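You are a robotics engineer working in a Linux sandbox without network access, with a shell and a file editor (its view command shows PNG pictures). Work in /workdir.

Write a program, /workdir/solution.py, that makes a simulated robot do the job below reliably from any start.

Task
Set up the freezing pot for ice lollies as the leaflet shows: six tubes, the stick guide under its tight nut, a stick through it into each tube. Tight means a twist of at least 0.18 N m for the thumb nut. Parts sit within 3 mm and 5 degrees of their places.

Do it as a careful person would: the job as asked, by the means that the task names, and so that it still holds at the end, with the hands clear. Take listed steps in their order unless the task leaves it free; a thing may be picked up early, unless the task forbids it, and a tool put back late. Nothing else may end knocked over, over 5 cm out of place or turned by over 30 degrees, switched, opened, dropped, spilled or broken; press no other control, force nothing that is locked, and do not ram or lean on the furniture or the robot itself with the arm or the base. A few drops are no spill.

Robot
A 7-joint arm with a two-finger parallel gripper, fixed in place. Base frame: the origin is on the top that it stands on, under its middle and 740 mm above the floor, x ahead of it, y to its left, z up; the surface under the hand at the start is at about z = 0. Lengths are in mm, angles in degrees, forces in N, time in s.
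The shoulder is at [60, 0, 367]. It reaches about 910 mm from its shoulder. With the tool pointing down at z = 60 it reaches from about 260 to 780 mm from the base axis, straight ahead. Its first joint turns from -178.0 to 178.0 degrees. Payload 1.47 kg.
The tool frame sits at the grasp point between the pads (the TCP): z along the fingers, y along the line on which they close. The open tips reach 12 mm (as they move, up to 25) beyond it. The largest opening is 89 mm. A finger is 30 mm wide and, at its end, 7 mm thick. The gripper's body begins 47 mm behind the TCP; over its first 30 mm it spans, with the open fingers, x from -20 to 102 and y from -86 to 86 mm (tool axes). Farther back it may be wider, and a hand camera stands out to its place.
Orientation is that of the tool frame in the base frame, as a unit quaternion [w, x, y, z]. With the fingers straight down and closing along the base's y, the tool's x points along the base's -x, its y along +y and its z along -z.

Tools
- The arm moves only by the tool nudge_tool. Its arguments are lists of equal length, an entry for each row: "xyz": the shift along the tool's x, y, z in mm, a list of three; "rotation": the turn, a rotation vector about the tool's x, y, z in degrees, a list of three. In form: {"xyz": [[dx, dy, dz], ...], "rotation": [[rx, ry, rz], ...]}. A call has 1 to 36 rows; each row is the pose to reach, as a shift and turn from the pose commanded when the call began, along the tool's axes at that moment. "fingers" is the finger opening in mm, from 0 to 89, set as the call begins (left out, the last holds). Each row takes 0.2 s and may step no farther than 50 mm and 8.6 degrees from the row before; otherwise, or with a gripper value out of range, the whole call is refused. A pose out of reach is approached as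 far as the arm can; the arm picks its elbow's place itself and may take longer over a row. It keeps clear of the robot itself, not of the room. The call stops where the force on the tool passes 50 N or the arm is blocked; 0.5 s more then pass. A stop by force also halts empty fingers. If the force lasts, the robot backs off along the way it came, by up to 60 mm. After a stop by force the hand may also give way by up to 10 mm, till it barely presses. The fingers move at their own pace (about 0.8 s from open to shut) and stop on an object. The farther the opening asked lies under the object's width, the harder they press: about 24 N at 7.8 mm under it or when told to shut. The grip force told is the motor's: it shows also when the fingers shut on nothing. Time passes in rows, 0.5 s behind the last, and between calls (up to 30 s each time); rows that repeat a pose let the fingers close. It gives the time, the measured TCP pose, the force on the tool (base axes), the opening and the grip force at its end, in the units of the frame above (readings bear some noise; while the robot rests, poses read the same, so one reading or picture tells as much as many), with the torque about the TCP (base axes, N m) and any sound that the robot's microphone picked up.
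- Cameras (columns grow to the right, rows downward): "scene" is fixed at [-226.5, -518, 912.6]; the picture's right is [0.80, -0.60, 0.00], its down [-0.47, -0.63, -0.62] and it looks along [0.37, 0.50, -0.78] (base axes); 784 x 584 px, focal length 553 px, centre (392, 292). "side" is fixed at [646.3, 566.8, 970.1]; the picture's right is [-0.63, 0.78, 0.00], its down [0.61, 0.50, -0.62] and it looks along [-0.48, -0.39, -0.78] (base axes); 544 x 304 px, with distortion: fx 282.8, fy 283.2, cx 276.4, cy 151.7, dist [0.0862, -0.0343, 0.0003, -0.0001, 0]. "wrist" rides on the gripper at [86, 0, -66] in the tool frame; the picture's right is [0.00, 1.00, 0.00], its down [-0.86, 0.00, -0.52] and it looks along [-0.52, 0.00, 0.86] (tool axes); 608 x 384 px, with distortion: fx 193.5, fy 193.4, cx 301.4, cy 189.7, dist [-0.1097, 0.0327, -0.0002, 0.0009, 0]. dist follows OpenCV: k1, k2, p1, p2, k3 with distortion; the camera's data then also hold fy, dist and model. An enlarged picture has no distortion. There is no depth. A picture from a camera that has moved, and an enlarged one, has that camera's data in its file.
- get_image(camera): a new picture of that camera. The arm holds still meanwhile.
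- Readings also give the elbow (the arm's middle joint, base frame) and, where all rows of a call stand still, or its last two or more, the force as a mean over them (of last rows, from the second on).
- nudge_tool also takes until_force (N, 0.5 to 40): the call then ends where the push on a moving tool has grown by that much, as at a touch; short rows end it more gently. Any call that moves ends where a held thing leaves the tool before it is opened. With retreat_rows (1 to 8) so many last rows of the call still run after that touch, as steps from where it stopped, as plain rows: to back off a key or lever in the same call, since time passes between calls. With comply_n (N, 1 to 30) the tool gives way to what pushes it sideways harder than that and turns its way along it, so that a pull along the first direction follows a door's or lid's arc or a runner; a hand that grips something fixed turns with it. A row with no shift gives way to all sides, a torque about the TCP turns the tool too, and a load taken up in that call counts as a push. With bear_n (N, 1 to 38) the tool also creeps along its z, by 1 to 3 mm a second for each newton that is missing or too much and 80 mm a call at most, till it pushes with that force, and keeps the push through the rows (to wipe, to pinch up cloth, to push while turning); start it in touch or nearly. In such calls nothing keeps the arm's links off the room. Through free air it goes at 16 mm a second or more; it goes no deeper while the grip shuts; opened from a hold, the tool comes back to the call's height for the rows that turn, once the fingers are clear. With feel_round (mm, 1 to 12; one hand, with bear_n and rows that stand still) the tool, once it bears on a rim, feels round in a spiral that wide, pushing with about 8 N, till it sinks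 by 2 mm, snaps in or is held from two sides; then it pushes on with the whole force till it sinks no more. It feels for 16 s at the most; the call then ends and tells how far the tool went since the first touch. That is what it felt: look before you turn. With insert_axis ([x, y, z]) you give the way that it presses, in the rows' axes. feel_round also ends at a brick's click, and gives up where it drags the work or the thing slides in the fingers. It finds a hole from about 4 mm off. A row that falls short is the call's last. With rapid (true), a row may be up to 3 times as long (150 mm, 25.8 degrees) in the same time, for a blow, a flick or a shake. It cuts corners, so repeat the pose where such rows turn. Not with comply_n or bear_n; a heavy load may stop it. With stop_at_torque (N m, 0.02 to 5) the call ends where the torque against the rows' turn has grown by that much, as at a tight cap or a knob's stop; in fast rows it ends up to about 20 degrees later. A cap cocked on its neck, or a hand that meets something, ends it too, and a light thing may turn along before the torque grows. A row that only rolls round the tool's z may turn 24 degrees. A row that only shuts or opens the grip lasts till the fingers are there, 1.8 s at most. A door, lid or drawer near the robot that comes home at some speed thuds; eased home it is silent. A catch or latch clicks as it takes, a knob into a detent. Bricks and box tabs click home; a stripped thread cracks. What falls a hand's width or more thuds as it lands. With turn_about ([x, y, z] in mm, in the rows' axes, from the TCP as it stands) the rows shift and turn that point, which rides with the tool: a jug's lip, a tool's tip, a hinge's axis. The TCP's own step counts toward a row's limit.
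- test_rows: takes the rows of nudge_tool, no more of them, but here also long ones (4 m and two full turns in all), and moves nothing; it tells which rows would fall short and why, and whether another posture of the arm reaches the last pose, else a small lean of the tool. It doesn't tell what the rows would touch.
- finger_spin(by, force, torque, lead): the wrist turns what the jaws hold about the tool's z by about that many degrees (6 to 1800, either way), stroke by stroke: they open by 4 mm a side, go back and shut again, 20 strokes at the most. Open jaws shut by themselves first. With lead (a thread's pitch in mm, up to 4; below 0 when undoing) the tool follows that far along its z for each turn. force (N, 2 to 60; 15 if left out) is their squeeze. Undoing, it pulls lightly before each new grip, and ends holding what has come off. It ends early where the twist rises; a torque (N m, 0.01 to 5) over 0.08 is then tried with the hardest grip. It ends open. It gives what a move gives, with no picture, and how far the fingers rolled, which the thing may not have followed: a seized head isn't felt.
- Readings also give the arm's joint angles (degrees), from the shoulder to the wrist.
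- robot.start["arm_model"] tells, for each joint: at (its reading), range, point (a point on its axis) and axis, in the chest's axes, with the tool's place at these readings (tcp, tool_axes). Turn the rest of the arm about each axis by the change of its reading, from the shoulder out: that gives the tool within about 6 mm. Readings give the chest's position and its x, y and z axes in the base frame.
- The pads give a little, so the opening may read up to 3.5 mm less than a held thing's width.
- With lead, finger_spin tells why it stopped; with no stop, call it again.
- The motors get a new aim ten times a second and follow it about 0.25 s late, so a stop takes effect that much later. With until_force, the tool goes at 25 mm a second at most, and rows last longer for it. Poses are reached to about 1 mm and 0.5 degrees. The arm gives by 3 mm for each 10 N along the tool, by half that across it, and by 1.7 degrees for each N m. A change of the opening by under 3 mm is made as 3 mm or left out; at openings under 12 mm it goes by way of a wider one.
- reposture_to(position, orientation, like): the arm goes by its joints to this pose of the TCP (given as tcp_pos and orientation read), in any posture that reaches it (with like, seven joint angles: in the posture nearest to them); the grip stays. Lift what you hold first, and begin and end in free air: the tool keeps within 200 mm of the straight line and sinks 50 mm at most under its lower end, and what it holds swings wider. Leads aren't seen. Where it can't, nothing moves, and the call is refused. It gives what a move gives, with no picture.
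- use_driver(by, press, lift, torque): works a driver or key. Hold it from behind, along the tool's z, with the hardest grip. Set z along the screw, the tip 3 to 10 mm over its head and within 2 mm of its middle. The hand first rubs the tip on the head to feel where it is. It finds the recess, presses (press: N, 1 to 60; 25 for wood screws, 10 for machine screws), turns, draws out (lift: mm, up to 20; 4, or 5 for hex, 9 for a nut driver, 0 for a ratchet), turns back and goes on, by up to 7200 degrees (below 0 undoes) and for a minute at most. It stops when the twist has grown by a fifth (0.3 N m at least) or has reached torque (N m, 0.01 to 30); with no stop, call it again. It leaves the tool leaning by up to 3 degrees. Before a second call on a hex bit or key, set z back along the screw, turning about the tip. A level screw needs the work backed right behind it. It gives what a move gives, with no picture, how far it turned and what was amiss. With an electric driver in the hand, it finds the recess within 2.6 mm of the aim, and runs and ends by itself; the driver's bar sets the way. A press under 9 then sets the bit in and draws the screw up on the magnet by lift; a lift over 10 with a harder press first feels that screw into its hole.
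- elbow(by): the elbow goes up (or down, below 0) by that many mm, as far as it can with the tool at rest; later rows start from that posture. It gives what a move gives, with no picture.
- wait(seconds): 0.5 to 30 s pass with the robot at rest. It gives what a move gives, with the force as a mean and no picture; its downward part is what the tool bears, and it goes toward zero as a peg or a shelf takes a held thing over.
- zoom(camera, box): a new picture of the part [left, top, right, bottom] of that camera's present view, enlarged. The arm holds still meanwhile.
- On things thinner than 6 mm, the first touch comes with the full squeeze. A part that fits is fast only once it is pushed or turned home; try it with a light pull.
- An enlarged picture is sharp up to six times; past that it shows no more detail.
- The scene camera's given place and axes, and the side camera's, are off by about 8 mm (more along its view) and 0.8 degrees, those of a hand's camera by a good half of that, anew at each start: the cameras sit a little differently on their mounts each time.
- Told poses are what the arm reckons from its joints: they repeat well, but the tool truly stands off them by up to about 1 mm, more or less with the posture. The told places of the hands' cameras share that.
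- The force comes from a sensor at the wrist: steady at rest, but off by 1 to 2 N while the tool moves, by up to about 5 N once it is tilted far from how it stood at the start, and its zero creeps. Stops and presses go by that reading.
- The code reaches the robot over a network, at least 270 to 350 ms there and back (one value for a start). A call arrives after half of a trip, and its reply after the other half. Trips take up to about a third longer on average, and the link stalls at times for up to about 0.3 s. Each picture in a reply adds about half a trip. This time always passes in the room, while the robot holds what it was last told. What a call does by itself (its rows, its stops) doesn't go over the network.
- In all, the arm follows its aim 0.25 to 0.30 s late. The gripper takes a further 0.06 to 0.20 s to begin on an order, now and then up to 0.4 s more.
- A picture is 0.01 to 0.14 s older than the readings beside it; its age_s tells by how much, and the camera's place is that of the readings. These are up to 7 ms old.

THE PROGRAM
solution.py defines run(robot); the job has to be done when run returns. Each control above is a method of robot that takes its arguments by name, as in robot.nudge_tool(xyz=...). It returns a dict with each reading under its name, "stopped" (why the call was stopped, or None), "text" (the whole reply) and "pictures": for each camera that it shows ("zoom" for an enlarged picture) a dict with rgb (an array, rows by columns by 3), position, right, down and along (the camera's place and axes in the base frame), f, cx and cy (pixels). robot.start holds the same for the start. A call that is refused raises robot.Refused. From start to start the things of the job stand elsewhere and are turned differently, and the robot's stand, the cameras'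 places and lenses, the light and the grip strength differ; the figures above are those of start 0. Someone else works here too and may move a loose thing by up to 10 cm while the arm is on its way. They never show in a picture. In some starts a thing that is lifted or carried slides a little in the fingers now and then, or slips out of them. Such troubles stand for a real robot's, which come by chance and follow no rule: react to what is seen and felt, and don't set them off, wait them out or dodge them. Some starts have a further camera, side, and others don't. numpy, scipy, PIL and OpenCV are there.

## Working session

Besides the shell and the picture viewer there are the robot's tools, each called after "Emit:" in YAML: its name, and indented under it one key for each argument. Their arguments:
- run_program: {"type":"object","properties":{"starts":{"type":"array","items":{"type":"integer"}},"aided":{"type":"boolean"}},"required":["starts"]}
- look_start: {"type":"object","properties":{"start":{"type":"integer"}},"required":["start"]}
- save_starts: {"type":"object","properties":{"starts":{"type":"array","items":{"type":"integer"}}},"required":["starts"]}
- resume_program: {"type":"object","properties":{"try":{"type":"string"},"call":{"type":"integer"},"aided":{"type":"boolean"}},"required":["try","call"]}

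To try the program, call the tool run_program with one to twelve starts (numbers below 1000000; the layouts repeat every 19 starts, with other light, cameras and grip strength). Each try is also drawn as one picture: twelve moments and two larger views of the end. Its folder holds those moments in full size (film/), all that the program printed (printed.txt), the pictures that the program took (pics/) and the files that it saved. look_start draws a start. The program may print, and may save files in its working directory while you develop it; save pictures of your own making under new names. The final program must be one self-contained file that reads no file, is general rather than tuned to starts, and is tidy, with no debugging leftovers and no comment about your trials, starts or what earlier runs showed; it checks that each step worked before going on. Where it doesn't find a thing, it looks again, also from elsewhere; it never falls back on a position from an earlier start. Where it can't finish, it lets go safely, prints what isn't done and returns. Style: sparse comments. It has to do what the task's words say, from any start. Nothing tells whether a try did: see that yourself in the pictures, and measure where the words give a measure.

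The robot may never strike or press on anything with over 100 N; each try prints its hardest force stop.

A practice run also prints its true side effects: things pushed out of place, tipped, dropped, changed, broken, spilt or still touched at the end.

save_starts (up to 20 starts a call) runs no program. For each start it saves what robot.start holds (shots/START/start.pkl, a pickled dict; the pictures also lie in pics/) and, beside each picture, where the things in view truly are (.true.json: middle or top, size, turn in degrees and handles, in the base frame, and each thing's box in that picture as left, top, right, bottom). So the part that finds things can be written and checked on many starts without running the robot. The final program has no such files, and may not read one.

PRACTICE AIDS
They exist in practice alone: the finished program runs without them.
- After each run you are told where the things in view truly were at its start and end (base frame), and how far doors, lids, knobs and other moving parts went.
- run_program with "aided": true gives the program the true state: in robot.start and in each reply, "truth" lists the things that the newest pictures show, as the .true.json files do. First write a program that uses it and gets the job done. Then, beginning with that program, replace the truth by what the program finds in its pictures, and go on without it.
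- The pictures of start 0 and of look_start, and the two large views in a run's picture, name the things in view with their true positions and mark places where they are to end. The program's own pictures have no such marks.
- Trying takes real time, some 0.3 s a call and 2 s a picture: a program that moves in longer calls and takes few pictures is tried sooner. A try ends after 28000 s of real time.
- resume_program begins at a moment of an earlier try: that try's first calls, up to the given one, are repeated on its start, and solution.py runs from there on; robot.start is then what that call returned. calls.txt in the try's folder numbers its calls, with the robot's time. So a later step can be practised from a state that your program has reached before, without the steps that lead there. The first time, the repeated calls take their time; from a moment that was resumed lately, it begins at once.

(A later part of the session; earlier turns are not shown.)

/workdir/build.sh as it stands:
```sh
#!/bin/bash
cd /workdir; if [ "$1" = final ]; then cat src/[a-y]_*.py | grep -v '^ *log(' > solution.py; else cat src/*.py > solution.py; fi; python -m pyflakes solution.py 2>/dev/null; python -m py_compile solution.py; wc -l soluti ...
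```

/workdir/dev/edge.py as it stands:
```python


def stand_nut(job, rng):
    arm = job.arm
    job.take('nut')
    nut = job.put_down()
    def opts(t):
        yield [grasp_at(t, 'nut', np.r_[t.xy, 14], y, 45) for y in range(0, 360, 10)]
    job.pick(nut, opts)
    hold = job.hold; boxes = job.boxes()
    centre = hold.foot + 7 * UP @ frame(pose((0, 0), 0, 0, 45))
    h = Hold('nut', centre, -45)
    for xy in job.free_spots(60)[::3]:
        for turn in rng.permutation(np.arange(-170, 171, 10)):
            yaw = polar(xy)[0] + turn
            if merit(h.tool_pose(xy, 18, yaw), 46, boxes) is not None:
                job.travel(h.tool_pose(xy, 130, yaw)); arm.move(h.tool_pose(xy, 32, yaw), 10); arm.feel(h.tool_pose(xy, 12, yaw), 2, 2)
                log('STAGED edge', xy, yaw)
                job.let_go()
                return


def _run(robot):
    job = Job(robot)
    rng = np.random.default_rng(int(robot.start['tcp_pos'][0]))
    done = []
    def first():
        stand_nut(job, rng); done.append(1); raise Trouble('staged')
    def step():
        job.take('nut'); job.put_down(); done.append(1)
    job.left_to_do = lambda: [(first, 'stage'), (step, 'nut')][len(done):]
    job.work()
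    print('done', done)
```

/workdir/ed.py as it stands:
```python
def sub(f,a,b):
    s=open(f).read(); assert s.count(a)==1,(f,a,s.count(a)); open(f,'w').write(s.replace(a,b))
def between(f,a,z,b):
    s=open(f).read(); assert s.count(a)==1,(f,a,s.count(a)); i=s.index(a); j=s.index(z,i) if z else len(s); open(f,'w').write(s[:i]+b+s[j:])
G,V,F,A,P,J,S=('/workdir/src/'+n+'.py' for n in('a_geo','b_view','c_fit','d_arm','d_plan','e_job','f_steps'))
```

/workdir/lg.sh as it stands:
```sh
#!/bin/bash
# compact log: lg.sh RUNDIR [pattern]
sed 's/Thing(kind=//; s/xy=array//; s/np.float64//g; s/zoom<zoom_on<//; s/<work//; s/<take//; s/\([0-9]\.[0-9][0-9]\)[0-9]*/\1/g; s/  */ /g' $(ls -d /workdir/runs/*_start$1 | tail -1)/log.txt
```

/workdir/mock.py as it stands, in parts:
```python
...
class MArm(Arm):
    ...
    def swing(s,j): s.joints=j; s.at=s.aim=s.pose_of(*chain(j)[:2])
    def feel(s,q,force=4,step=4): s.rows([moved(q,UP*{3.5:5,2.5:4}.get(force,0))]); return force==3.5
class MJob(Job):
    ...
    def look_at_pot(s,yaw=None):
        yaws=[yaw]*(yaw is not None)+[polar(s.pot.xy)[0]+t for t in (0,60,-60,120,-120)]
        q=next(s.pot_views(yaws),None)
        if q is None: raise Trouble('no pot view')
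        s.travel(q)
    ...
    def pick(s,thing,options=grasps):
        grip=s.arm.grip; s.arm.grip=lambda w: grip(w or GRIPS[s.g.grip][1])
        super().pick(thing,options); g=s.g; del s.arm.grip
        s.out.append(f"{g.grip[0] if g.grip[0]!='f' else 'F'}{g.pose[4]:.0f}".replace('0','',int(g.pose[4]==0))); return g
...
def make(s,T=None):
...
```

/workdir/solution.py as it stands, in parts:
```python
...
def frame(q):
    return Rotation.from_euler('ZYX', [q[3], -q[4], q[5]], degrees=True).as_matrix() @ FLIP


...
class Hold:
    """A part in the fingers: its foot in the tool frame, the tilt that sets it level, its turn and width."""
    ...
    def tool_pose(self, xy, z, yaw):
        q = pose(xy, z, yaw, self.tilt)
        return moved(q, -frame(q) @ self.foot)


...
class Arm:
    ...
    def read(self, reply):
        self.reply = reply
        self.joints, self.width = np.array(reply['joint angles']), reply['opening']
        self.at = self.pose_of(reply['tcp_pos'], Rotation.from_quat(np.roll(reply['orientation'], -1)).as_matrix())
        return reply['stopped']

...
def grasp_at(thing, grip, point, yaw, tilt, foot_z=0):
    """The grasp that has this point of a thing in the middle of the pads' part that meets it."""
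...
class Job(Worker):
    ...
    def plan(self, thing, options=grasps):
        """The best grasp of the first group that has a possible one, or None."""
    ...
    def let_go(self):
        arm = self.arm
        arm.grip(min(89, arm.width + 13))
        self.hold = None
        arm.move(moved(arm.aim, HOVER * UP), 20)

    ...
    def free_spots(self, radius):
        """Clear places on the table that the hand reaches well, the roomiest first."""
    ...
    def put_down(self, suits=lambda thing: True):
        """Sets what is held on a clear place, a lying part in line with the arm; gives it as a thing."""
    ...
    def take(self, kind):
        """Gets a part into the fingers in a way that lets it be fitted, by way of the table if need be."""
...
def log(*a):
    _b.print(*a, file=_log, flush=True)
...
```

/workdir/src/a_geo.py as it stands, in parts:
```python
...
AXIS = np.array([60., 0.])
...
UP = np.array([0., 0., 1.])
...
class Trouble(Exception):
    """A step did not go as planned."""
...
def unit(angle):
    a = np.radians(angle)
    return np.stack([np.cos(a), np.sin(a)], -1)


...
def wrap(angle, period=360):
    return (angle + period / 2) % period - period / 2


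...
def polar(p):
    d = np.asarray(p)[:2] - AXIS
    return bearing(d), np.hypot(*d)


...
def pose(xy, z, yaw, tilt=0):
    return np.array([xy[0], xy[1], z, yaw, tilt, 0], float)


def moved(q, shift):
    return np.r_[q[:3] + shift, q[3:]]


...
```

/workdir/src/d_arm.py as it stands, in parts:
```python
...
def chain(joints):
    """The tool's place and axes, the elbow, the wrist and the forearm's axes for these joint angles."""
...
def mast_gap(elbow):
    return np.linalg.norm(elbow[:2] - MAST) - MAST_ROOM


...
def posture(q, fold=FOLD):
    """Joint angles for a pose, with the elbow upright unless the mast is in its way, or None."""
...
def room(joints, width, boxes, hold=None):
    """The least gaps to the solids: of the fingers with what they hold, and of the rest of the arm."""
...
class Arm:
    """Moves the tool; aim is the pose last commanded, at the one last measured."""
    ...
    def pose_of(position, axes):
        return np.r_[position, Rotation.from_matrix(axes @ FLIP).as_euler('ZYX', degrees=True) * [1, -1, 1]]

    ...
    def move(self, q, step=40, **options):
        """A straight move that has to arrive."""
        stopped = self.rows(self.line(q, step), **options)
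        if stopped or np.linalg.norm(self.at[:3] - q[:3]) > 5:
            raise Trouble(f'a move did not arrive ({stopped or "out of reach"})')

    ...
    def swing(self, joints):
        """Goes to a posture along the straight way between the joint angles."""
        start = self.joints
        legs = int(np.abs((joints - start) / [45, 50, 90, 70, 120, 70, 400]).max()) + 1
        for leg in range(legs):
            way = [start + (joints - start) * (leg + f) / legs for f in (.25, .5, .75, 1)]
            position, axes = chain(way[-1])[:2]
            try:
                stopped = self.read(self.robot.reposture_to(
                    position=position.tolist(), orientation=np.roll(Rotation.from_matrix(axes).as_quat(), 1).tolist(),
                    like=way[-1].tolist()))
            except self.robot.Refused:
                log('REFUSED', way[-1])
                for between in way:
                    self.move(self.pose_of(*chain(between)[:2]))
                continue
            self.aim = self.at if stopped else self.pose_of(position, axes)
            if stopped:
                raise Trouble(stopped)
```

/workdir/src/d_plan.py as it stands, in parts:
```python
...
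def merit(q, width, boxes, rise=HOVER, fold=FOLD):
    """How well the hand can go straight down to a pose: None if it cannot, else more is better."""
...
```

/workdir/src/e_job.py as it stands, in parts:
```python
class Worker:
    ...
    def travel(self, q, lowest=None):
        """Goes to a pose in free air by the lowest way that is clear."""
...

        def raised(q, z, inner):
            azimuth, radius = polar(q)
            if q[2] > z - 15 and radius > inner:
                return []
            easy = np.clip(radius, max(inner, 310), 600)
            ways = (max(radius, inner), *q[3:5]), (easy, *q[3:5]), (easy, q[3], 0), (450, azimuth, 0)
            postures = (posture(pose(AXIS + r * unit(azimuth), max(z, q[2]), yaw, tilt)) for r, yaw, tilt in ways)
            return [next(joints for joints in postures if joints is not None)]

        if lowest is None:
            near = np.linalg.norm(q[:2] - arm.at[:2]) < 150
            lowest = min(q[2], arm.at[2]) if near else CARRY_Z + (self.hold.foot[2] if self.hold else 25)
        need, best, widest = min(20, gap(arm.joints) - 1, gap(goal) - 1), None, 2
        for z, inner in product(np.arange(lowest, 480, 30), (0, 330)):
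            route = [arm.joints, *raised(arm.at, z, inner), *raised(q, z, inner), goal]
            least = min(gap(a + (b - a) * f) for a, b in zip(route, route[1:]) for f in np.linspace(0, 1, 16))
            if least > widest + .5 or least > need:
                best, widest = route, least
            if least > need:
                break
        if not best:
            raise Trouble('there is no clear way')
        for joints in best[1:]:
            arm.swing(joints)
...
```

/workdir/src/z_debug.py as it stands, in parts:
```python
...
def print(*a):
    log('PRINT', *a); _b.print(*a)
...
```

Emit:
run_program:
  starts: [95,104,98,103,102,99]
  aided: true

```text
start 95: the program ran to its end; ended at 191 s after 108 calls; force stops 0; side effects: none; picture: runs/028_start95/film.png
truly, at the start (base frame, mm): freezing pot middle [393.0, 31.0, 56.0], turned 169.0 degrees; lolly tube middle [499.0, 285.0, 38.0], turned -112.0 degrees; lolly tube middle [215.0, 125.0, 38.0], turned 127.0 degrees; lolly tube middle [168.0, 536.0, 38.0], turned 52.0 degrees; lolly tube middle [292.0, 226.0, 38.0], turned -58.0 degrees; lolly tube middle [104.0, 332.0, 13.0], turned 80.0 degrees; lolly tube middle [347.0, 198.0, 38.0], turned 94.0 degrees; stick guide middle [424.0, -226.0, 6.0], turned 90.0 degrees; bamboo stick middle [211.0, -402.0, 68.0], turned -96.0 degrees; bamboo stick middle [207.0, -446.0, 68.0], turned -96.0 degrees; bamboo stick middle [256.0, -407.0, 68.0], turned -96.0 degrees; bamboo stick middle [252.0, -450.0, 68.0], turned -96.0 degrees; bamboo stick middle [301.0, -411.0, 68.0], turned -96.0 degrees; bamboo stick middle [297.0, -455.0, 68.0], turned -96.0 degrees; thumb nut middle [180.0, -27.0, 7.0], turned -96.0 degrees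; leaflet middle [642.0, 126.0, 133.0], turned -90.0 degrees
truly, at the end (base frame, mm): freezing pot middle [393.0, 31.0, 56.0], turned 169.0 degrees; lolly tube middle [499.0, 285.0, 38.0], turned -112.0 degrees; lolly tube middle [215.0, 125.0, 38.0], turned 127.0 degrees; lolly tube middle [168.0, 536.0, 38.0], turned 52.0 degrees; lolly tube middle [292.0, 226.0, 38.0], turned -58.0 degrees; lolly tube middle [104.0, 332.0, 13.0], turned 80.0 degrees; lolly tube middle [347.0, 198.0, 38.0], turned 94.0 degrees; stick guide middle [424.0, -226.0, 6.0], turned 90.0 degrees; bamboo stick middle [211.0, -402.0, 68.0], turned -96.0 degrees; bamboo stick middle [207.0, -446.0, 68.0], turned -96.0 degrees; bamboo stick middle [256.0, -407.0, 68.0], turned -96.0 degrees; bamboo stick middle [252.0, -450.0, 68.0], turned -96.0 degrees; bamboo stick middle [301.0, -411.0, 68.0], turned -96.0 degrees; bamboo stick middle [297.0, -455.0, 68.0], turned -96.0 degrees; thumb nut middle [71.0, -330.0, 7.0], turned 143.0 degrees; stick block middle [254.0, -429.0, 19.0], turned -96.0 degrees
Trouble: staged
Trouble: there is no clear way
Trouble: there is no clear way
Trouble: there is no clear way
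Trouble: there is no clear way
Trouble: there is no clear way
Trouble: there is no clear way
Trouble: there is no clear way
Trouble: there is no clear way
Trouble: there is no clear way
done [1]

start 104: the program ran to its end; ended at 306 s after 159 calls; force stops 0; side effects: none; picture: runs/028_start104/film.png
truly, at the start (base frame, mm): freezing pot middle [441.0, -64.0, 56.0], turned -26.0 degrees; lolly tube middle [431.0, 306.0, 38.0], turned -142.0 degrees; lolly tube middle [411.0, 364.0, 38.0], turned -90.0 degrees; lolly tube middle [508.0, 158.0, 38.0], turned -114.0 degrees; lolly tube middle [405.0, 209.0, 38.0], turned 42.0 degrees; lolly tube middle [451.0, 176.0, 38.0], turned -173.0 degrees; lolly tube middle [489.0, 276.0, 38.0], turned -161.0 degrees; stick guide middle [281.0, 156.0, 6.0], turned -25.0 degrees; bamboo stick middle [205.0, -226.0, 68.0], turned -107.0 degrees; bamboo stick middle [192.0, -268.0, 68.0], turned -107.0 degrees; bamboo stick middle [248.0, -239.0, 68.0], turned -107.0 degrees; bamboo stick middle [235.0, -281.0, 68.0], turned -107.0 degrees; bamboo stick middle [291.0, -252.0, 68.0], turned -107.0 degrees; bamboo stick middle [279.0, -294.0, 68.0], turned -107.0 degrees; thumb nut middle [730.0, 250.0, 7.0], turned 55.0 degrees; leaflet middle [650.0, -207.0, 133.0], turned -139.0 degrees
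truly, at the end (base frame, mm): freezing pot middle [441.0, -64.0, 56.0], turned -26.0 degrees; lolly tube middle [431.0, 306.0, 38.0], turned -142.0 degrees; lolly tube middle [411.0, 364.0, 38.0], turned -90.0 degrees; lolly tube middle [508.0, 158.0, 38.0], turned -114.0 degrees; lolly tube middle [405.0, 209.0, 38.0], turned 42.0 degrees; lolly tube middle [451.0, 176.0, 38.0], turned -173.0 degrees; lolly tube middle [489.0, 276.0, 38.0], turned -161.0 degrees; stick guide middle [281.0, 156.0, 6.0], turned -25.0 degrees; bamboo stick middle [205.0, -226.0, 68.0], turned -107.0 degrees; bamboo stick middle [192.0, -268.0, 68.0], turned -107.0 degrees; bamboo stick middle [248.0, -239.0, 68.0], turned -107.0 degrees; bamboo stick middle [235.0, -281.0, 68.0], turned -107.0 degrees; bamboo stick middle [291.0, -252.0, 68.0], turned -107.0 degrees; bamboo stick middle [279.0, -294.0, 68.0], turned -107.0 degrees; thumb nut middle [362.0, -448.0, 7.0], turned 49.0 degrees; stick block middle [242.0, -260.0, 19.0], turned -107.0 degrees
Trouble: staged
Trouble: the fingers missed the nut
done [1, 1]

start 98: the program ran to its end; ended at 195 s after 106 calls; force stops 0; side effects: none; picture: runs/028_start98/film.png
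truly, at the start (base frame, mm): freezing pot middle [384.0, 139.0, 56.0], turned -4.0 degrees; lolly tube middle [650.0, 86.0, 38.0], turned 12.0 degrees; lolly tube middle [629.0, 15.0, 38.0], turned 67.0 degrees; lolly tube middle [600.0, 429.0, 38.0], turned -120.0 degrees; lolly tube middle [799.0, 188.0, 38.0], turned -125.0 degrees; lolly tube middle [540.0, 59.0, 38.0], turned -155.0 degrees; lolly tube middle [517.0, 394.0, 38.0], turned 32.0 degrees; stick guide middle [233.0, -26.0, 6.0], turned -135.0 degrees; bamboo stick middle [193.0, -299.0, 68.0], turned -112.0 degrees; bamboo stick middle [177.0, -340.0, 68.0], turned -112.0 degrees; bamboo stick middle [235.0, -316.0, 68.0], turned -112.0 degrees; bamboo stick middle [218.0, -357.0, 68.0], turned -112.0 degrees; bamboo stick middle [276.0, -333.0, 68.0], turned -112.0 degrees; bamboo stick middle [260.0, -374.0, 68.0], turned -112.0 degrees; thumb nut middle [513.0, 289.0, 7.0], turned -96.0 degrees; stick block middle [226.0, -336.0, 19.0], turned -112.0 degrees
truly, at the end (base frame, mm): freezing pot middle [384.0, 139.0, 56.0], turned -4.0 degrees; lolly tube middle [650.0, 86.0, 38.0], turned 12.0 degrees; lolly tube middle [629.0, 15.0, 38.0], turned 67.0 degrees; lolly tube middle [600.0, 429.0, 38.0], turned -120.0 degrees; lolly tube middle [799.0, 188.0, 38.0], turned -125.0 degrees; lolly tube middle [540.0, 59.0, 38.0], turned -155.0 degrees; lolly tube middle [517.0, 394.0, 38.0], turned 32.0 degrees; stick guide middle [233.0, -26.0, 6.0], turned -135.0 degrees; bamboo stick middle [193.0, -299.0, 68.0], turned -112.0 degrees; bamboo stick middle [177.0, -340.0, 68.0], turned -112.0 degrees; bamboo stick middle [235.0, -316.0, 68.0], turned -112.0 degrees; bamboo stick middle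 [218.0, -357.0, 68.0], turned -112.0 degrees; bamboo stick middle [276.0, -333.0, 68.0], turned -112.0 degrees; bamboo stick middle [260.0, -374.0, 68.0], turned -112.0 degrees; thumb nut middle [442.0, -82.0, 7.0], turned -162.0 degrees; leaflet middle [665.0, -207.0, 133.0], turned -141.0 degrees
Trouble: staged
done [1, 1]

start 103: the program ran to its end; ended at 258 s after 144 calls; force stops 0; side effects: none; picture: runs/028_start103/film.png
truly, at the start (base frame, mm): freezing pot middle [382.0, 114.0, 56.0], turned -34.0 degrees; lolly tube middle [121.0, 342.0, 38.0], turned 133.0 degrees; lolly tube middle [226.0, 281.0, 38.0], turned 2.0 degrees; lolly tube middle [183.0, 569.0, 38.0], turned -89.0 degrees; lolly tube middle [322.0, 309.0, 38.0], turned -93.0 degrees; lolly tube middle [438.0, 457.0, 38.0], turned 138.0 degrees; lolly tube middle [401.0, 387.0, 38.0], turned 46.0 degrees; stick guide middle [245.0, -125.0, 6.0], turned -59.0 degrees; bamboo stick middle [183.0, -318.0, 68.0], turned -56.0 degrees; bamboo stick middle [207.0, -354.0, 68.0], turned -56.0 degrees; bamboo stick middle [220.0, -293.0, 68.0], turned -56.0 degrees; bamboo stick middle [245.0, -329.0, 68.0], turned -56.0 degrees; bamboo stick middle [258.0, -268.0, 68.0], turned -56.0 degrees; bamboo stick middle [282.0, -304.0, 68.0], turned -56.0 degrees; thumb nut middle [188.0, 196.0, 7.0], turned 100.0 degrees; stick block middle [232.0, -311.0, 19.0], turned -56.0 degrees
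truly, at the end (base frame, mm): freezing pot middle [382.0, 114.0, 56.0], turned -34.0 degrees; lolly tube middle [121.0, 342.0, 38.0], turned 133.0 degrees; lolly tube middle [226.0, 281.0, 38.0], turned 2.0 degrees; lolly tube middle [183.0, 569.0, 38.0], turned -89.0 degrees; lolly tube middle [322.0, 309.0, 38.0], turned -93.0 degrees; lolly tube middle [438.0, 457.0, 38.0], turned 138.0 degrees; lolly tube middle [401.0, 387.0, 38.0], turned 46.0 degrees; stick guide middle [245.0, -125.0, 6.0], turned -59.0 degrees; bamboo stick middle [183.0, -318.0, 68.0], turned -56.0 degrees; bamboo stick middle [207.0, -354.0, 68.0], turned -56.0 degrees; bamboo stick middle [220.0, -293.0, 68.0], turned -56.0 degrees; bamboo stick middle [245.0, -329.0, 68.0], turned -56.0 degrees; bamboo stick middle [258.0, -268.0, 68.0], turned -56.0 degrees; bamboo stick middle [282.0, -304.0, 68.0], turned -56.0 degrees; thumb nut middle [41.0, 541.0, 7.0], turned -170.0 degrees; tube block middle [280.0, 460.0, 16.0], turned -90.0 degrees
Trouble: staged
Trouble: a move did not arrive (out of reach)
done [1, 1]

start 102: the program ran to its end; ended at 323 s after 171 calls; force stops 0; side effects: none; picture: runs/028_start102/film.png
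truly, at the start (base frame, mm): freezing pot middle [344.0, 175.0, 56.0], turned 89.0 degrees; lolly tube middle [209.0, 353.0, 38.0], turned -136.0 degrees; lolly tube middle [466.0, 704.0, 38.0], turned -161.0 degrees; lolly tube middle [325.0, 314.0, 38.0], turned 96.0 degrees; lolly tube middle [282.0, 388.0, 38.0], turned 99.0 degrees; lolly tube middle [177.0, 594.0, 38.0], turned 175.0 degrees; lolly tube middle [192.0, 154.0, 38.0], turned 24.0 degrees; stick guide middle [290.0, -53.0, 6.0], turned -92.0 degrees; bamboo stick middle [240.0, -192.0, 68.0], turned -96.0 degrees; bamboo stick middle [236.0, -236.0, 68.0], turned -96.0 degrees; bamboo stick middle [285.0, -197.0, 68.0], turned -96.0 degrees; bamboo stick middle [280.0, -240.0, 68.0], turned -96.0 degrees; bamboo stick middle [330.0, -201.0, 68.0], turned -96.0 degrees; bamboo stick middle [325.0, -245.0, 68.0], turned -96.0 degrees; thumb nut middle [117.0, 390.0, 7.0], turned -50.0 degrees; leaflet middle [575.0, 273.0, 133.0], turned -90.0 degrees
truly, at the end (base frame, mm): freezing pot middle [344.0, 175.0, 56.0], turned 89.0 degrees; lolly tube middle [209.0, 353.0, 38.0], turned -136.0 degrees; lolly tube middle [466.0, 704.0, 38.0], turned -161.0 degrees; lolly tube middle [325.0, 314.0, 38.0], turned 96.0 degrees; lolly tube middle [282.0, 388.0, 38.0], turned 99.0 degrees; lolly tube middle [177.0, 594.0, 38.0], turned 175.0 degrees; lolly tube middle [192.0, 154.0, 38.0], turned 24.0 degrees; stick guide middle [290.0, -53.0, 6.0], turned -92.0 degrees; bamboo stick middle [285.0, -197.0, 68.0], turned -96.0 degrees; bamboo stick middle [280.0, -240.0, 68.0], turned -96.0 degrees; bamboo stick middle [330.0, -201.0, 68.0], turned -96.0 degrees; bamboo stick middle [325.0, -245.0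, 68.0], turned -96.0 degrees; thumb nut middle [75.0, 421.0, 7.0], turned 15.0 degrees; tube block middle [280.0, 560.0, 16.0], turned -90.0 degrees
Trouble: staged
Trouble: a move did not arrive (stopped in row 4: the held thing left the tool; the commanded pose is now the measured one)
done [1, 1]

start 99: the program ran to its end; ended at 750 s after 419 calls; force stops 0; side effects: none; picture: runs/028_start99/film.png
truly, at the start (base frame, mm): freezing pot middle [308.0, 196.0, 56.0], turned -11.0 degrees; lolly tube middle [251.0, 355.0, 38.0], turned 45.0 degrees; lolly tube middle [58.0, 582.0, 38.0], turned 179.0 degrees; lolly tube middle [360.0, 680.0, 38.0], turned -118.0 degrees; lolly tube middle [278.0, 432.0, 38.0], turned -176.0 degrees; lolly tube middle [359.0, 415.0, 38.0], turned 149.0 degrees; lolly tube middle [118.0, 518.0, 38.0], turned -137.0 degrees; stick guide middle [241.0, -53.0, 6.0], turned -92.0 degrees; bamboo stick middle [245.0, -171.0, 68.0], turned -127.0 degrees; bamboo stick middle [219.0, -206.0, 68.0], turned -127.0 degrees; bamboo stick middle [281.0, -198.0, 68.0], turned -127.0 degrees; bamboo stick middle [255.0, -233.0, 68.0], turned -127.0 degrees; bamboo stick middle [317.0, -224.0, 68.0], turned -127.0 degrees; bamboo stick middle [291.0, -260.0, 68.0], turned -127.0 degrees; thumb nut middle [383.0, 542.0, 7.0], turned 167.0 degrees; tube block middle [280.0, 560.0, 16.0], turned -90.0 degrees
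truly, at the end (base frame, mm): freezing pot middle [308.0, 196.0, 56.0], turned -11.0 degrees; lolly tube middle [251.0, 355.0, 38.0], turned 45.0 degrees; lolly tube middle [58.0, 582.0, 38.0], turned 179.0 degrees; lolly tube middle [360.0, 680.0, 38.0], turned -118.0 degrees; lolly tube middle [278.0, 432.0, 38.0], turned -176.0 degrees; lolly tube middle [359.0, 415.0, 38.0], turned 149.0 degrees; lolly tube middle [118.0, 518.0, 38.0], turned -137.0 degrees; stick guide middle [241.0, -53.0, 6.0], turned -92.0 degrees; bamboo stick middle [245.0, -171.0, 68.0], turned -127.0 degrees; bamboo stick middle [219.0, -206.0, 68.0], turned -127.0 degrees; bamboo stick middle [281.0, -198.0, 68.0], turned -127.0 degrees; bamboo stick middle [255.0, -233.0, 68.0], turned -127.0 degrees; bamboo stick middle [317.0, -224.0, 68.0], turned -127.0 degrees; bamboo stick middle [291.0, -260.0, 68.0], turned -127.0 degrees; thumb nut middle [98.0, 359.0, 7.0], turned 37.0 degrees; tube block middle [280.0, 560.0, 16.0], turned -90.0 degrees
Trouble: the hand cannot get at the nut
Trouble: the hand cannot get at the nut
Trouble: the fingers missed the nut
Trouble: a move did not arrive (stopped in row 6: the held thing left the tool; the commanded pose is now the measured one)
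Trouble: the held thing left the tool; the commanded pose is now the measured one
Trouble: the hand cannot get at the nut
Trouble: the hand cannot get at the nut
Trouble: the hand cannot get at the nut
Trouble: the hand cannot get at the nut
Trouble: the hand cannot get at the nut
done []
```

```bash
cd /workdir && for s in 95 104 98 103 102; do echo "== $s"; ./lg.sh $s | awk '/STAGED/{p=1} p' | grep -E "STAGED|PRINT|close|look_at<|check_nut|grip<pick" | cut -c1-190 | head -16; done; ./lg.sh 95 | grep -A8 "PRINT Trouble: staged" | cut -c1-200
```

```text
== 95
== 104
== 98
== 103
== 102
PRINT Trouble: staged

#76 142s back_off [220.5,-247.7,251.0,-10.0,45.2,0.0] F[0.1,-0.7,-0.7] T0.08 w32.6 [-99,-1,-6,157,-115,-52,31] 
#77 146s swing<travel<put_down<back_off [264.3,-409.3,265.8,-78.3,56.0,19.7] F[0.6,-0.4,-0.3] T-0.01 w32.6 [-70,5,-5,165,-23,-49,18] 
#78 148s swing<travel<put_down<back_off [74.9,-323.1,176.9,-118.1,44.9,0.2] F[0.7,0.2,-0.1] T-0.02 w32.6 [-47,11,1,172,69,-46,4] 
#79 150s swing<travel<put_down<back_off [74.6,-323.7,131.0,-117.9,44.9,-0.1] F[0.5,0.4,-0.3] T0.01 w32.6 [-47,27,-2,171,55,-52,21] 
#80 153s move<put_down<back_off [74.4,-323.7,50.8,-117.9,44.9,-0.1] F[0.7,0.2,-0.3] T-0.02 w32.6 [-50,51,-3,163,44,-63,36] 
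#81 156s feel<put_down<back_off [74.6,-323.4,31.6,-117.9,44.9,-0.1] F[1.1,0.8,0.7] T-0.01 w32.6 [-51,56,-2,160,43,-65,37] stopped in row 12: the force on the tool changed by as much 
#82 157s grip<let_go<put_down<back_off [74.6,-323.5,31.5,-117.9,44.9,-0.1] F[0.6,0.4,0.5] T-0.01 w45.9 [-51,56,-2,160,43,-65,37] 
```

```bash
cd /workdir && ./lg.sh 95 | grep -A22 "^#82 " | cut -c1-200; echo; ./lg.sh 103 | grep -B8 -A3 "did not arrive" | cut -c1-260; ./lg.sh 104 | grep -B8 -A1 "missed" | cut -c1-220
```

```text
#82 157s grip<let_go<put_down<back_off [74.6,-323.5,31.5,-117.9,44.9,-0.1] F[0.6,0.4,0.5] T-0.01 w45.9 [-51,56,-2,160,43,-65,37] 
#83 160s move<let_go<put_down<back_off [74.5,-322.8,131.6,-118.1,44.8,-0.1] F[0.4,0.0,0.4] T-0.03 w45.9 [-45,26,-4,171,55,-52,22] 
#84 161s grip<overview<survey [74.8,-323.1,131.2,-117.9,44.9,-0.1] F[0.5,0.1,0.4] T-0.03 w88.8 [-45,26,-4,171,55,-52,22] 
PRINT Trouble: there is no clear way

#85 162s grip<back_off [74.8,-323.1,131.2,-117.9,44.9,-0.1] F[0.4,0.2,0.5] T-0.02 w88.8 [-45,26,-4,171,55,-52,22] 
#86 165s back_off [75.2,-322.6,251.6,-118.0,44.8,-0.0] F[0.8,0.2,0.5] T-0.03 w88.8 [-39,-9,-4,165,99,-44,-34] 
#87 166s grip<overview<survey [75.0,-322.6,251.3,-117.9,44.9,-0.1] F[1.0,0.4,0.5] T-0.05 w88.8 [-39,-9,-4,165,99,-44,-34] 
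PRINT Trouble: there is no clear way

#88 167s grip<back_off [75.0,-322.6,251.3,-117.9,44.9,-0.1] F[0.7,0.4,0.5] T-0.03 w88.8 [-39,-9,-4,165,99,-44,-34] 
#89 168s back_off [75.0,-322.5,259.9,-117.9,44.9,-0.1] F[0.5,0.2,0.5] T-0.01 w88.8 [-39,-10,-5,164,101,-45,-38] 
#90 169s grip<overview<survey [75.0,-322.6,259.7,-117.9,44.9,-0.1] F[0.5,0.1,0.5] T-0.02 w88.8 [-39,-10,-5,164,101,-45,-38] 
PRINT Trouble: there is no clear way

#91 171s grip<back_off [75.0,-322.6,259.8,-117.9,44.9,-0.1] F[0.4,0.1,0.4] T-0.01 w88.8 [-39,-10,-5,164,101,-45,-38] 
#92 172s back_off [75.0,-322.6,259.8,-117.9,44.9,-0.1] F[0.6,0.1,0.4] T-0.02 w88.8 [-39,-10,-5,164,101,-45,-38] 
#93 173s grip<overview<survey [75.0,-322.6,259.8,-117.9,44.9,-0.1] F[0.4,0.2,0.4] T-0.01 w88.8 [-39,-10,-5,164,101,-45,-38] 
PRINT Trouble: there is no clear way

#94 174s grip<back_off [75.0,-322.6,259.7,-117.9,44.9,-0.1] F[0.4,0.2,0.3] T0.0 w88.8 [-39,-10,-5,164,101,-45,-38] 
#95 175s back_off [75.0,-322.6,259.8,-117.9,44.9,-0.1] F[0.5,0.2,0.4] T-0.01 w88.8 [-39,-10,-5,164,101,-45,-38] 
#96 176s grip<overview<survey [75.0,-322.6,259.8,-117.9,44.9,-0.1] F[0.5,0.1,0.5] T-0.01 w88.8 [-39,-10,-5,164,101,-45,-38] 

#82 144s move<swing<travel<put_down [-138.4,643.0,226.5,24.6,6.2,45.3] F[1.8,-0.1,-0.5] T0.21 w32.8 [94,35,27,104,79,-16,-3] 
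REFUSED [103.05 37.87 9.17 101.03 15.11 33.69 84.26]
#84 146s move<swing<travel<put_down [-178.2,639.6,210.5,27.3,-4.3,41.3] F[2.0,-0.5,-0.7] T0.15 w32.8 [79,53,54,82,112,-29,-50] 
#85 147s move<swing<travel<put_down [-204.4,621.6,188.6,26.8,-12.4,33.3] F[1.5,-0.7,-0.4] T0.05 w32.8 [80,67,65,67,119,-43,-63] 
#86 149s move<swing<travel<put_down [-209.3,594.6,160.5,22.3,-16.8,21.2] F[1.0,-0.6,-0.9] T0.01 w32.8 [87,76,69,49,123,-58,-70] 
#87 152s move<swing<travel<put_down [-192.8,561.8,134.0,14.7,-14.9,7.9] F[0.5,-0.4,-0.8] T-0.01 w32.8 [102,93,121,20,71,-86,-74] 
REFUSED [106.77 43.11 -0. 92.95 -30.59 80.59 150.04]
#89 154s move<swing<travel<put_down [-192.6,561.8,133.7,14.7,-14.9,7.9] F[0.6,-0.4,-0.8] T-0.01 w32.8 [102,93,122,20,71,-86,-74] [('out of reach,approached as far as the arm can','row 1 (row 1: the arm is stretched; short by 17.0 mm and 6.0 degrees)')]
PRINT Trouble: a move did not arrive (out of reach)

#90 155s back_off [-191.7,559.8,185.1,14.6,-14.9,7.9] F[0.5,-0.3,-0.9] T-0.01 w32.8 [98,89,112,29,82,-89,-67] [('out of reach,approached as far as the arm can','row 4 (row 4: the arm is stretched; short by 17.0 mm and 0.0 degrees)')]
REFUSED [ 95.56 60.56 67.14 77.94 78.32 -66.86 -51.83]
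#111 214s swing<travel<hover<pick [363.7,-446.1,127.4,-49.9,-0.2,0.1] F[-0.4,-0.3,-0.6] T0.0 w49.7 [-56,30,0,112,0,38,-6] 
#112 pic27 look_at<hover<pick [('b nut',[363,-449,7],-3,0)]
close 'nut', ([ 364., -446.]), yaw=(0.0), z=0.0, slope=0.0, doubtful=False) -> [ 362.91 -447.73] -1.4 0.9 0.96
#113 215s move<pick<step [363.1,-448.0,127.3,-49.9,-0.2,0.1] F[-0.3,-0.1,-0.1] T0.0 w49.7 [-56,30,0,112,0,39,-6] 
#114 218s move<pick<step [363.0,-448.2,62.3,-49.9,-0.2,0.1] F[-0.3,-0.3,-0.4] T0.0 w49.7 [-56,38,0,111,0,31,-6] 
#115 220s feel<pick<step [363.0,-447.5,26.7,-49.9,-0.2,0.1] F[-0.2,-0.1,-0.1] T0.0 w49.7 [-55,44,0,109,1,27,-6] 
#116 222s grip<pick<step [363.0,-447.5,26.9,-49.9,-0.2,0.1] F[-0.3,-0.2,0.0] T0.01 w0.0 [-55,44,0,109,1,27,-6] 
#117 223s grip<pick<step [363.0,-447.5,26.8,-49.9,-0.2,0.1] F[-0.3,-0.2,-0.2] T0.01 w49.9 [-55,44,0,109,1,27,-6] 
PRINT Trouble: the fingers missed the nut
```

```bash
cd /workdir && grep -c REFUSED runs/02*/log.txt | grep -v ':0' ; ./lg.sh 103 | grep -B6 -m1 REFUSED | cut -c1-200; grep -n -i -m5 "refus" runs/028_start103/calls.txt | cut -c1-400; sed -n 74,80p runs/028_start103/calls.txt | cut -c1-300
```

```text
runs/021_start100/log.txt:13
runs/021_start80/log.txt:6
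runs/021_start90/log.txt:13
runs/028_start103/log.txt:4
#74 130s feel<pick<stand_nut<first [37.9,476.0,30.1,39.9,44.9,-0.0] F[0.7,1.1,0.1] T-0.04 w50.4 [105,59,16,114,81,-57,-13] 
#75 131s grip<pick<stand_nut<first [38.2,476.1,31.0,39.9,44.9,-0.0] F[0.9,0.8,0.4] T-0.02 w32.8 [105,59,16,114,81,-57,-13] 
#76 133s move<pick<stand_nut<first [38.2,475.3,130.7,40.1,44.8,-0.2] F[0.6,1.0,-0.7] T-0.04 w32.8 [102,43,21,120,92,-57,-26] 
PRINT Trouble: staged

#77 138s back_off [37.8,475.8,250.9,39.9,44.9,-0.0] F[0.7,0.9,-0.9] T-0.02 w32.8 [96,27,28,117,106,-60,-47] 
REFUSED [ 99.32 32.64 18.33 109.12 60.8 -13.2 18.48]
74 129.5 s nudge_tool
75 131.0 s nudge_tool
76 133.2 s nudge_tool
77 137.5 s nudge_tool
78 139.6 s nudge_tool
79 141.0 s nudge_tool
80 142.2 s nudge_tool
```

```bash
cd /workdir && cat > t39.py <<'EOF'
# random travel stress: from any feasible grasp/hover pose to the overview / pot and back
from mock import *
from multiprocessing import Pool
def f(s):
    j=make(s); rng=np.random.default_rng(s); bad=[]; n=0
    boxes=j.boxes()
    while n<40:
        az=rng.uniform(-105,105); r=rng.uniform(130,760); xy=AXIS+r*unit(az)
        tilt=rng.choice([0,10,-10,20,-20,30,-30,45,50,60,65,-25,-40]); yaw=az+rng.uniform(-180,180)*rng.choice([.3,1])
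        q=pose(xy,rng.choice([25,80]),yaw,tilt)
        if merit(q,50,boxes) is None: continue
        n+=1
        h=moved(q,100*UP)
        for name,a,b,w in (('out',moved(q,rng.choice([100,220])*UP),None,89),('in',None,h,50),('pot',h,'pot',40)):
            j.arm.width=w
            over=[pose(AXIS+350*unit(a_),350,a_,12) for a_ in (24,-24)][int(az<0)]
            try:
                ja=posture(a if a is not None else over)
                if ja is None: continue
                j.arm.swing(ja)
                if isinstance(b,str): j.look_at_pot()
                else: j.travel(over,350) if b is None else j.travel(b)
            except Trouble as e: bad.append(f'{s} {name} az{az:.0f} r{r:.0f} z{q[2]:.0f} dy{wrap(yaw-az):.0f} t{tilt} {posture(h).round()} {e}')
    return bad
if __name__=='__main__':
    B=sum(Pool(2).map(f,range(19)),[]); print(len(B)); print('\n'.join(B[:40]))
EOF
time OMP_NUM_THREADS=1 python t39.py
```

```text
8
0 out az-22 r703 z80 dy28 t45 [ -36.   58.    0.   64. -124.  -35.   97.] there is no clear way
0 pot az-22 r703 z80 dy28 t45 [ -36.   58.    0.   64. -124.  -35.   97.] there is no clear way
2 in az38 r665 z80 dy-34 t45 [ 54.  52.   0.  77. 115. -37. -80.] there is no clear way
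2 out az69 r737 z80 dy31 t60 [ 52.  66.   0.  65. -90. -40.  61.] there is no clear way
2 in az69 r737 z80 dy31 t60 [ 52.  66.   0.  65. -90. -40.  61.] there is no clear way
2 pot az69 r737 z80 dy31 t60 [ 52.  66.   0.  65. -90. -40.  61.] there is no clear way
15 out az-20 r719 z80 dy25 t50 [ -35.   57.    0.   72. -104.  -30.   78.] there is no clear way
15 pot az-20 r719 z80 dy25 t50 [ -35.   57.    0.   72. -104.  -30.   78.] there is no clear way
real	0m22.246s
user	0m39.857s
sys	0m0.300s
```

```bash
cd /workdir && cat > t40.py <<'EOF'
from mock import *
def trace(j,a,b):
    boxes=np.vstack([j.boxes(), (0, 0, 0, 0, 0, 2000, 30)])
    for f in np.linspace(0,1,9):
        jj=a+(b-a)*f; p,ax,el,wr,fo=chain(jj)
        g=[min(room(jj,89,boxes[i:i+1])) for i in range(len(boxes))]
        print(jj.round(), Arm.pose_of(p,ax).round(), round(min(g)), boxes[np.argmin(g)].round(), round(mast_gap(el)))
j=make(0)
a=np.array([-39,-10,-5,164,101,-45,-38.]); trace(j,a,posture(pose(AXIS+350*unit(-24),350,-24,12)))
print()
a=np.array([ -36.,58,0,64,-124,-35,97]); trace(j,a,posture(pose(AXIS+350*unit(-24),350,-24,12)))
EOF
python t40.py
```

```text
[-39. -10.  -5. 164. 101. -45. -38.] [  74. -323.  259. -117.   45.   -1.] 115 [ 60.   0.   0.   0.   0.  55. 250.] 147
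[-37. -13.  -4. 162.  88. -33. -33.] [ 171. -358.  267. -111.   42.   14.] 132 [ 60.   0.   0.   0.   0.  55. 250.] 132
[-35. -16.  -4. 160.  76. -20. -28.] [ 267. -359.  286. -101.   39.   24.] 131 [ 211. -402.  -96.    0.    0.    4.  128.] 116
[-33. -19.  -3. 158.  63.  -8. -24.] [ 350. -331.  309.  -88.   36.   29.] 159 [ 301. -411.  -96.    0.    0.    4.  128.] 101
[-32. -22.  -3. 156.  50.   5. -19.] [ 408. -283.  329.  -73.   33.   30.] 203 [ 60.   0.   0.   0.   0.  55. 250.] 87
[-30. -25.  -2. 154.  38.  17. -14.] [ 438. -228.  341.  -57.   30.   26.] 232 [ 60.   0.   0.   0.   0.  55. 250.] 73
[-28. -28.  -1. 151.  25.  30. -10.] [ 439. -181.  345.  -43.   26.   19.] 227 [693. 126. -90. 210.  13.   8. 252.] 60
[-26. -31.  -1. 149.  13.  42.  -5.] [ 417. -150.  346.  -31.   19.   10.] 191 [-25.  45.   0. 165. 182.   0. 100.] 48
[-24. -34.  -0. 147.   0.  55.  -0.] [ 380. -142.  350.  -24.   12.    0.] 149 [-25.  45.   0. 165. 182.   0. 100.] 37

[ -36.   58.    0.   64. -124.  -35.   97.] [ 711. -264.  181.    6.   45.    0.] 50 [ 895.    0.  -90. 2000.  100.    0. 2000.] 421
[ -34.   46.   -0.   74. -108.  -24.   85.] [ 746. -277.  275.    7.   54.  -11.] 29 [ 895.    0.  -90. 2000.  100.    0. 2000.] 393
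[-33.  35.  -0.  85. -93. -13.  73.] [ 749. -295.  357.    7.   58.  -22.] 19 [ 895.    0.  -90. 2000.  100.    0. 2000.] 355
[-32.  23.  -0.  95. -78.  -1.  61.] [ 721. -311.  417.    1.   58.  -27.] 39 [ 895.    0.  -90. 2000.  100.    0. 2000.] 309
[-30.  12.  -0. 106. -62.  10.  48.] [ 668. -318.  448.   -8.   54.  -27.] 87 [ 895.    0.  -90. 2000.  100.    0. 2000.] 256
[-29.   0.  -0. 116. -46.  21.  36.] [ 599. -308.  450.  -17.   46.  -24.] 149 [ 895.    0.  -90. 2000.  100.    0. 2000.] 199
[-27. -11.  -0. 126. -31.  32.  24.] [ 523. -276.  429.  -24.   35.  -18.] 206 [ 895.    0.  -90. 2000.  100.    0. 2000.] 141
[-26. -23.  -0. 137. -16.  44.  12.] [ 448. -219.  391.  -26.   23.  -10.] 244 [697. 126. -90. 210.   6.   8. 270.] 86
[-24. -34.  -0. 147.   0.  55.  -0.] [ 380. -142.  350.  -24.   12.   -0.] 149 [-25.  45.   0. 165. 182.   0. 100.] 37
```

```bash
cd /workdir && ./lg.sh 95 | grep -m2 '^wall'; cat >> t40.py <<'EOF'
print()
a=np.array([-39,-10,-5,164,101,-45,-38.])
j.arm.swing(a); j.arm.width=89
for z in 350,410,470:
    b=posture(pose(j.arm.at[:2],z,*j.arm.at[3:5])); print(z,b)
for t in 22,-11,11,0:
  for sd in 1,-1:
    j.arm.swing(a)
    try: j.travel(pose(AXIS+350*unit(sd*24+t),350,sd*24+t,12),350); print('ok')
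    except Trouble as e: print(e)
EOF
python t40.py | tail -11
```

```text
wall 'wall', ([796.61, -1.26]), yaw=(269.90), z=0.0, slope=0.0, doubtful=False)
350 [-73.01 -58.05   0.   170.32 -47.02  42.41  72.76]
410 [-70.03 -60.03   0.   162.19 -41.46  51.66  65.92]
470 [-78.28 -59.69   6.2  153.57 -29.87  54.69  54.27]
there is no clear way
there is no clear way
there is no clear way
there is no clear way
there is no clear way
there is no clear way
there is no clear way
there is no clear way
```

```bash
cd /workdir && cat > /tmp/e3.py <<'EOF'
from ed import *
between(J,"        def raised(q, z, inner):","        if lowest is None:",'''        def raised(q, z, inner, level):
            azimuth, radius = polar(q)
            if q[2] > z - 15 and radius > inner:
                return []
            easy = np.clip(radius, max(inner, 310), 600)
            ways = [(max(radius, inner), *q[3:5]), (easy, *q[3:5]), (easy, q[3], 0)] * (not level) + [(450, azimuth, 0)]
            postures = (posture(pose(AXIS + r * unit(azimuth), max(z, q[2]), yaw, tilt)) for r, yaw, tilt in ways)
            return [next(joints for joints in postures if joints is not None)]

''')
sub(J,'''        for z, inner in product(np.arange(lowest, 480, 30), (0, 330)):
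            route = [arm.joints, *raised(arm.at, z, inner), *raised(q, z, inner), goal]
''','''        for level, z, inner in product((False, True), np.arange(lowest, 480, 30), (0, 330)):
            route = [arm.joints, *raised(arm.at, z, inner, level), *raised(q, z, inner, level), goal]
''')
sub(A,'''                    self.move(self.pose_of(*chain(between)[:2]))
                continue
''','''                    self.move(self.pose_of(*chain(between)[:2]))
                    if np.abs(self.joints - between)[:4].max() > 25:
                        raise Trouble('the arm has left its way')
                continue
''')
EOF
python /tmp/e3.py; python t40.py | tail -8 | tr '\n' ' '; time OMP_NUM_THREADS=1 python t39.py
```

```text
ok ok ok ok ok ok ok ok 6
0 out az-22 r703 z80 dy28 t45 [ -36.   58.    0.   64. -124.  -35.   97.] there is no clear way
2 in az38 r665 z80 dy-34 t45 [ 54.  52.   0.  77. 115. -37. -80.] there is no clear way
2 out az69 r737 z80 dy31 t60 [ 52.  66.   0.  65. -90. -40.  61.] there is no clear way
2 in az69 r737 z80 dy31 t60 [ 52.  66.   0.  65. -90. -40.  61.] there is no clear way
2 pot az69 r737 z80 dy31 t60 [ 52.  66.   0.  65. -90. -40.  61.] there is no clear way
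15 out az-20 r719 z80 dy25 t50 [ -35.   57.    0.   72. -104.  -30.   78.] there is no clear way
real	0m24.993s
user	0m44.824s
sys	0m0.100s
```

```bash
cd /workdir && cat > /tmp/e4.py <<'EOF'
from ed import *
between('/workdir/dev/edge.py','def stand_nut(job, rng):','def _run(robot):','''def stand_nut(job, rng):
    arm = job.arm
    job.take('nut')
    def opts(t):
        yield [grasp_at(t, 'nut', np.r_[t.xy, 14], polar(t.xy)[0] + y, -25) for y in range(-30, 31, 10)]
    nut = job.put_down(lambda t: job.plan(t, opts))
    job.pick(nut, opts)
    hold = job.hold; boxes = job.boxes()
    centre = hold.foot + 7 * UP @ frame(pose((0, 0), 0, 0, -25))
    h = Hold('nut', centre, 65)
    for xy in job.free_spots(60)[::3]:
        for turn in rng.permutation(np.arange(-40, 41, 10)):
            yaw = polar(xy)[0] + turn
            if merit(h.tool_pose(xy, 18, yaw), 46, boxes) is not None:
                job.travel(h.tool_pose(xy, 130, yaw)); arm.move(h.tool_pose(xy, 32, yaw), 10); arm.feel(h.tool_pose(xy, 12, yaw), 2, 2)
                log('STAGED edge', xy, yaw)
                job.let_go()
                return


''')
EOF
python /tmp/e4.py; ./build.sh && cat dev/edge.py >> solution.py; cat > t41.py <<'EOF'
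from mock import *
import mock
exec(open('dev/edge.py').read().split('def _run')[0].replace("log('STAGED edge'","print('STAGED edge'"))
for s in 0,9,3,8,7,4,11,12:
    j=make(s)
    try: stand_nut(j,np.random.default_rng(0))
    except Trouble as e: print(s,e)
EOF
python t41.py
```

```text
1605 solution.py
```

```bash
cd /workdir && cat > t41.py <<'EOF'
from mock import *
import mock
exec(open('dev/edge.py').read().split('def _run')[0].replace("log('STAGED edge'","print('STAGED edge'").replace("    for xy in job.free_spots(60)[::3]:","    print(centre, room(posture(h.tool_pose((450,0),18,0),200),46,boxes[:2]))\n    for xy in job.free_spots(60)[::3]:"))
for s in 0,9:
    j=make(s)
    try: stand_nut(j,np.random.default_rng(0))
    except Trouble as e: print(s,e)
    print(j.out)
EOF
python t41.py
```

```text
Traceback (most recent call last):
  File "/workdir/t41.py", line 6, in <module>
    try: stand_nut(j,np.random.default_rng(0))
         ~~~~~~~~~^^^^^^^^^^^^^^^^^^^^^^^^^^^^
  File "<string>", line 13, in stand_nut
  File "<string>", line 693, in room
  File "<string>", line 634, in chain
IndexError: too many indices for array: array is 0-dimensional, but 1 were indexed
```

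```bash
cd /workdir && sed -i 's/+ y, -25) for/+ y, 55) for/; s/frame(pose((0, 0), 0, 0, -25))/frame(pose((0, 0), 0, 0, 55))/; s/centre, 65)/centre, -35)/' dev/edge.py && sed -i 's/.replace("    for xy in job.*)$/)/' t41.py && sed -i 's/for s in 0,9:/for s in 0,9,3,8,7,4,11,12:/' t41.py && python t41.py; ./build.sh && cat dev/edge.py >> solution.py
```

```text
STAGED edge [  49.53 -299.82] -92.0
['n-20', 'n', 'n55']
STAGED edge [217.33 389.42] 68.0
['n10', 'n', 'n55']
STAGED edge [328.41 397.94] 56.0
['n', 'n55']
STAGED edge [ 43.25 479.71] 92.0
['n-10', 'n', 'n55']
STAGED edge [ 75.7  449.73] 88.0
['n', 'n55']
STAGED edge [ 498.5  -195.23] -24.000000000000004
['n', 'n55']
STAGED edge [189.79 399.44] 72.0
['n', 'n55']
STAGED edge [ 567.43 -184.69] -40.0
['n', 'n55']
1605 solution.py
```

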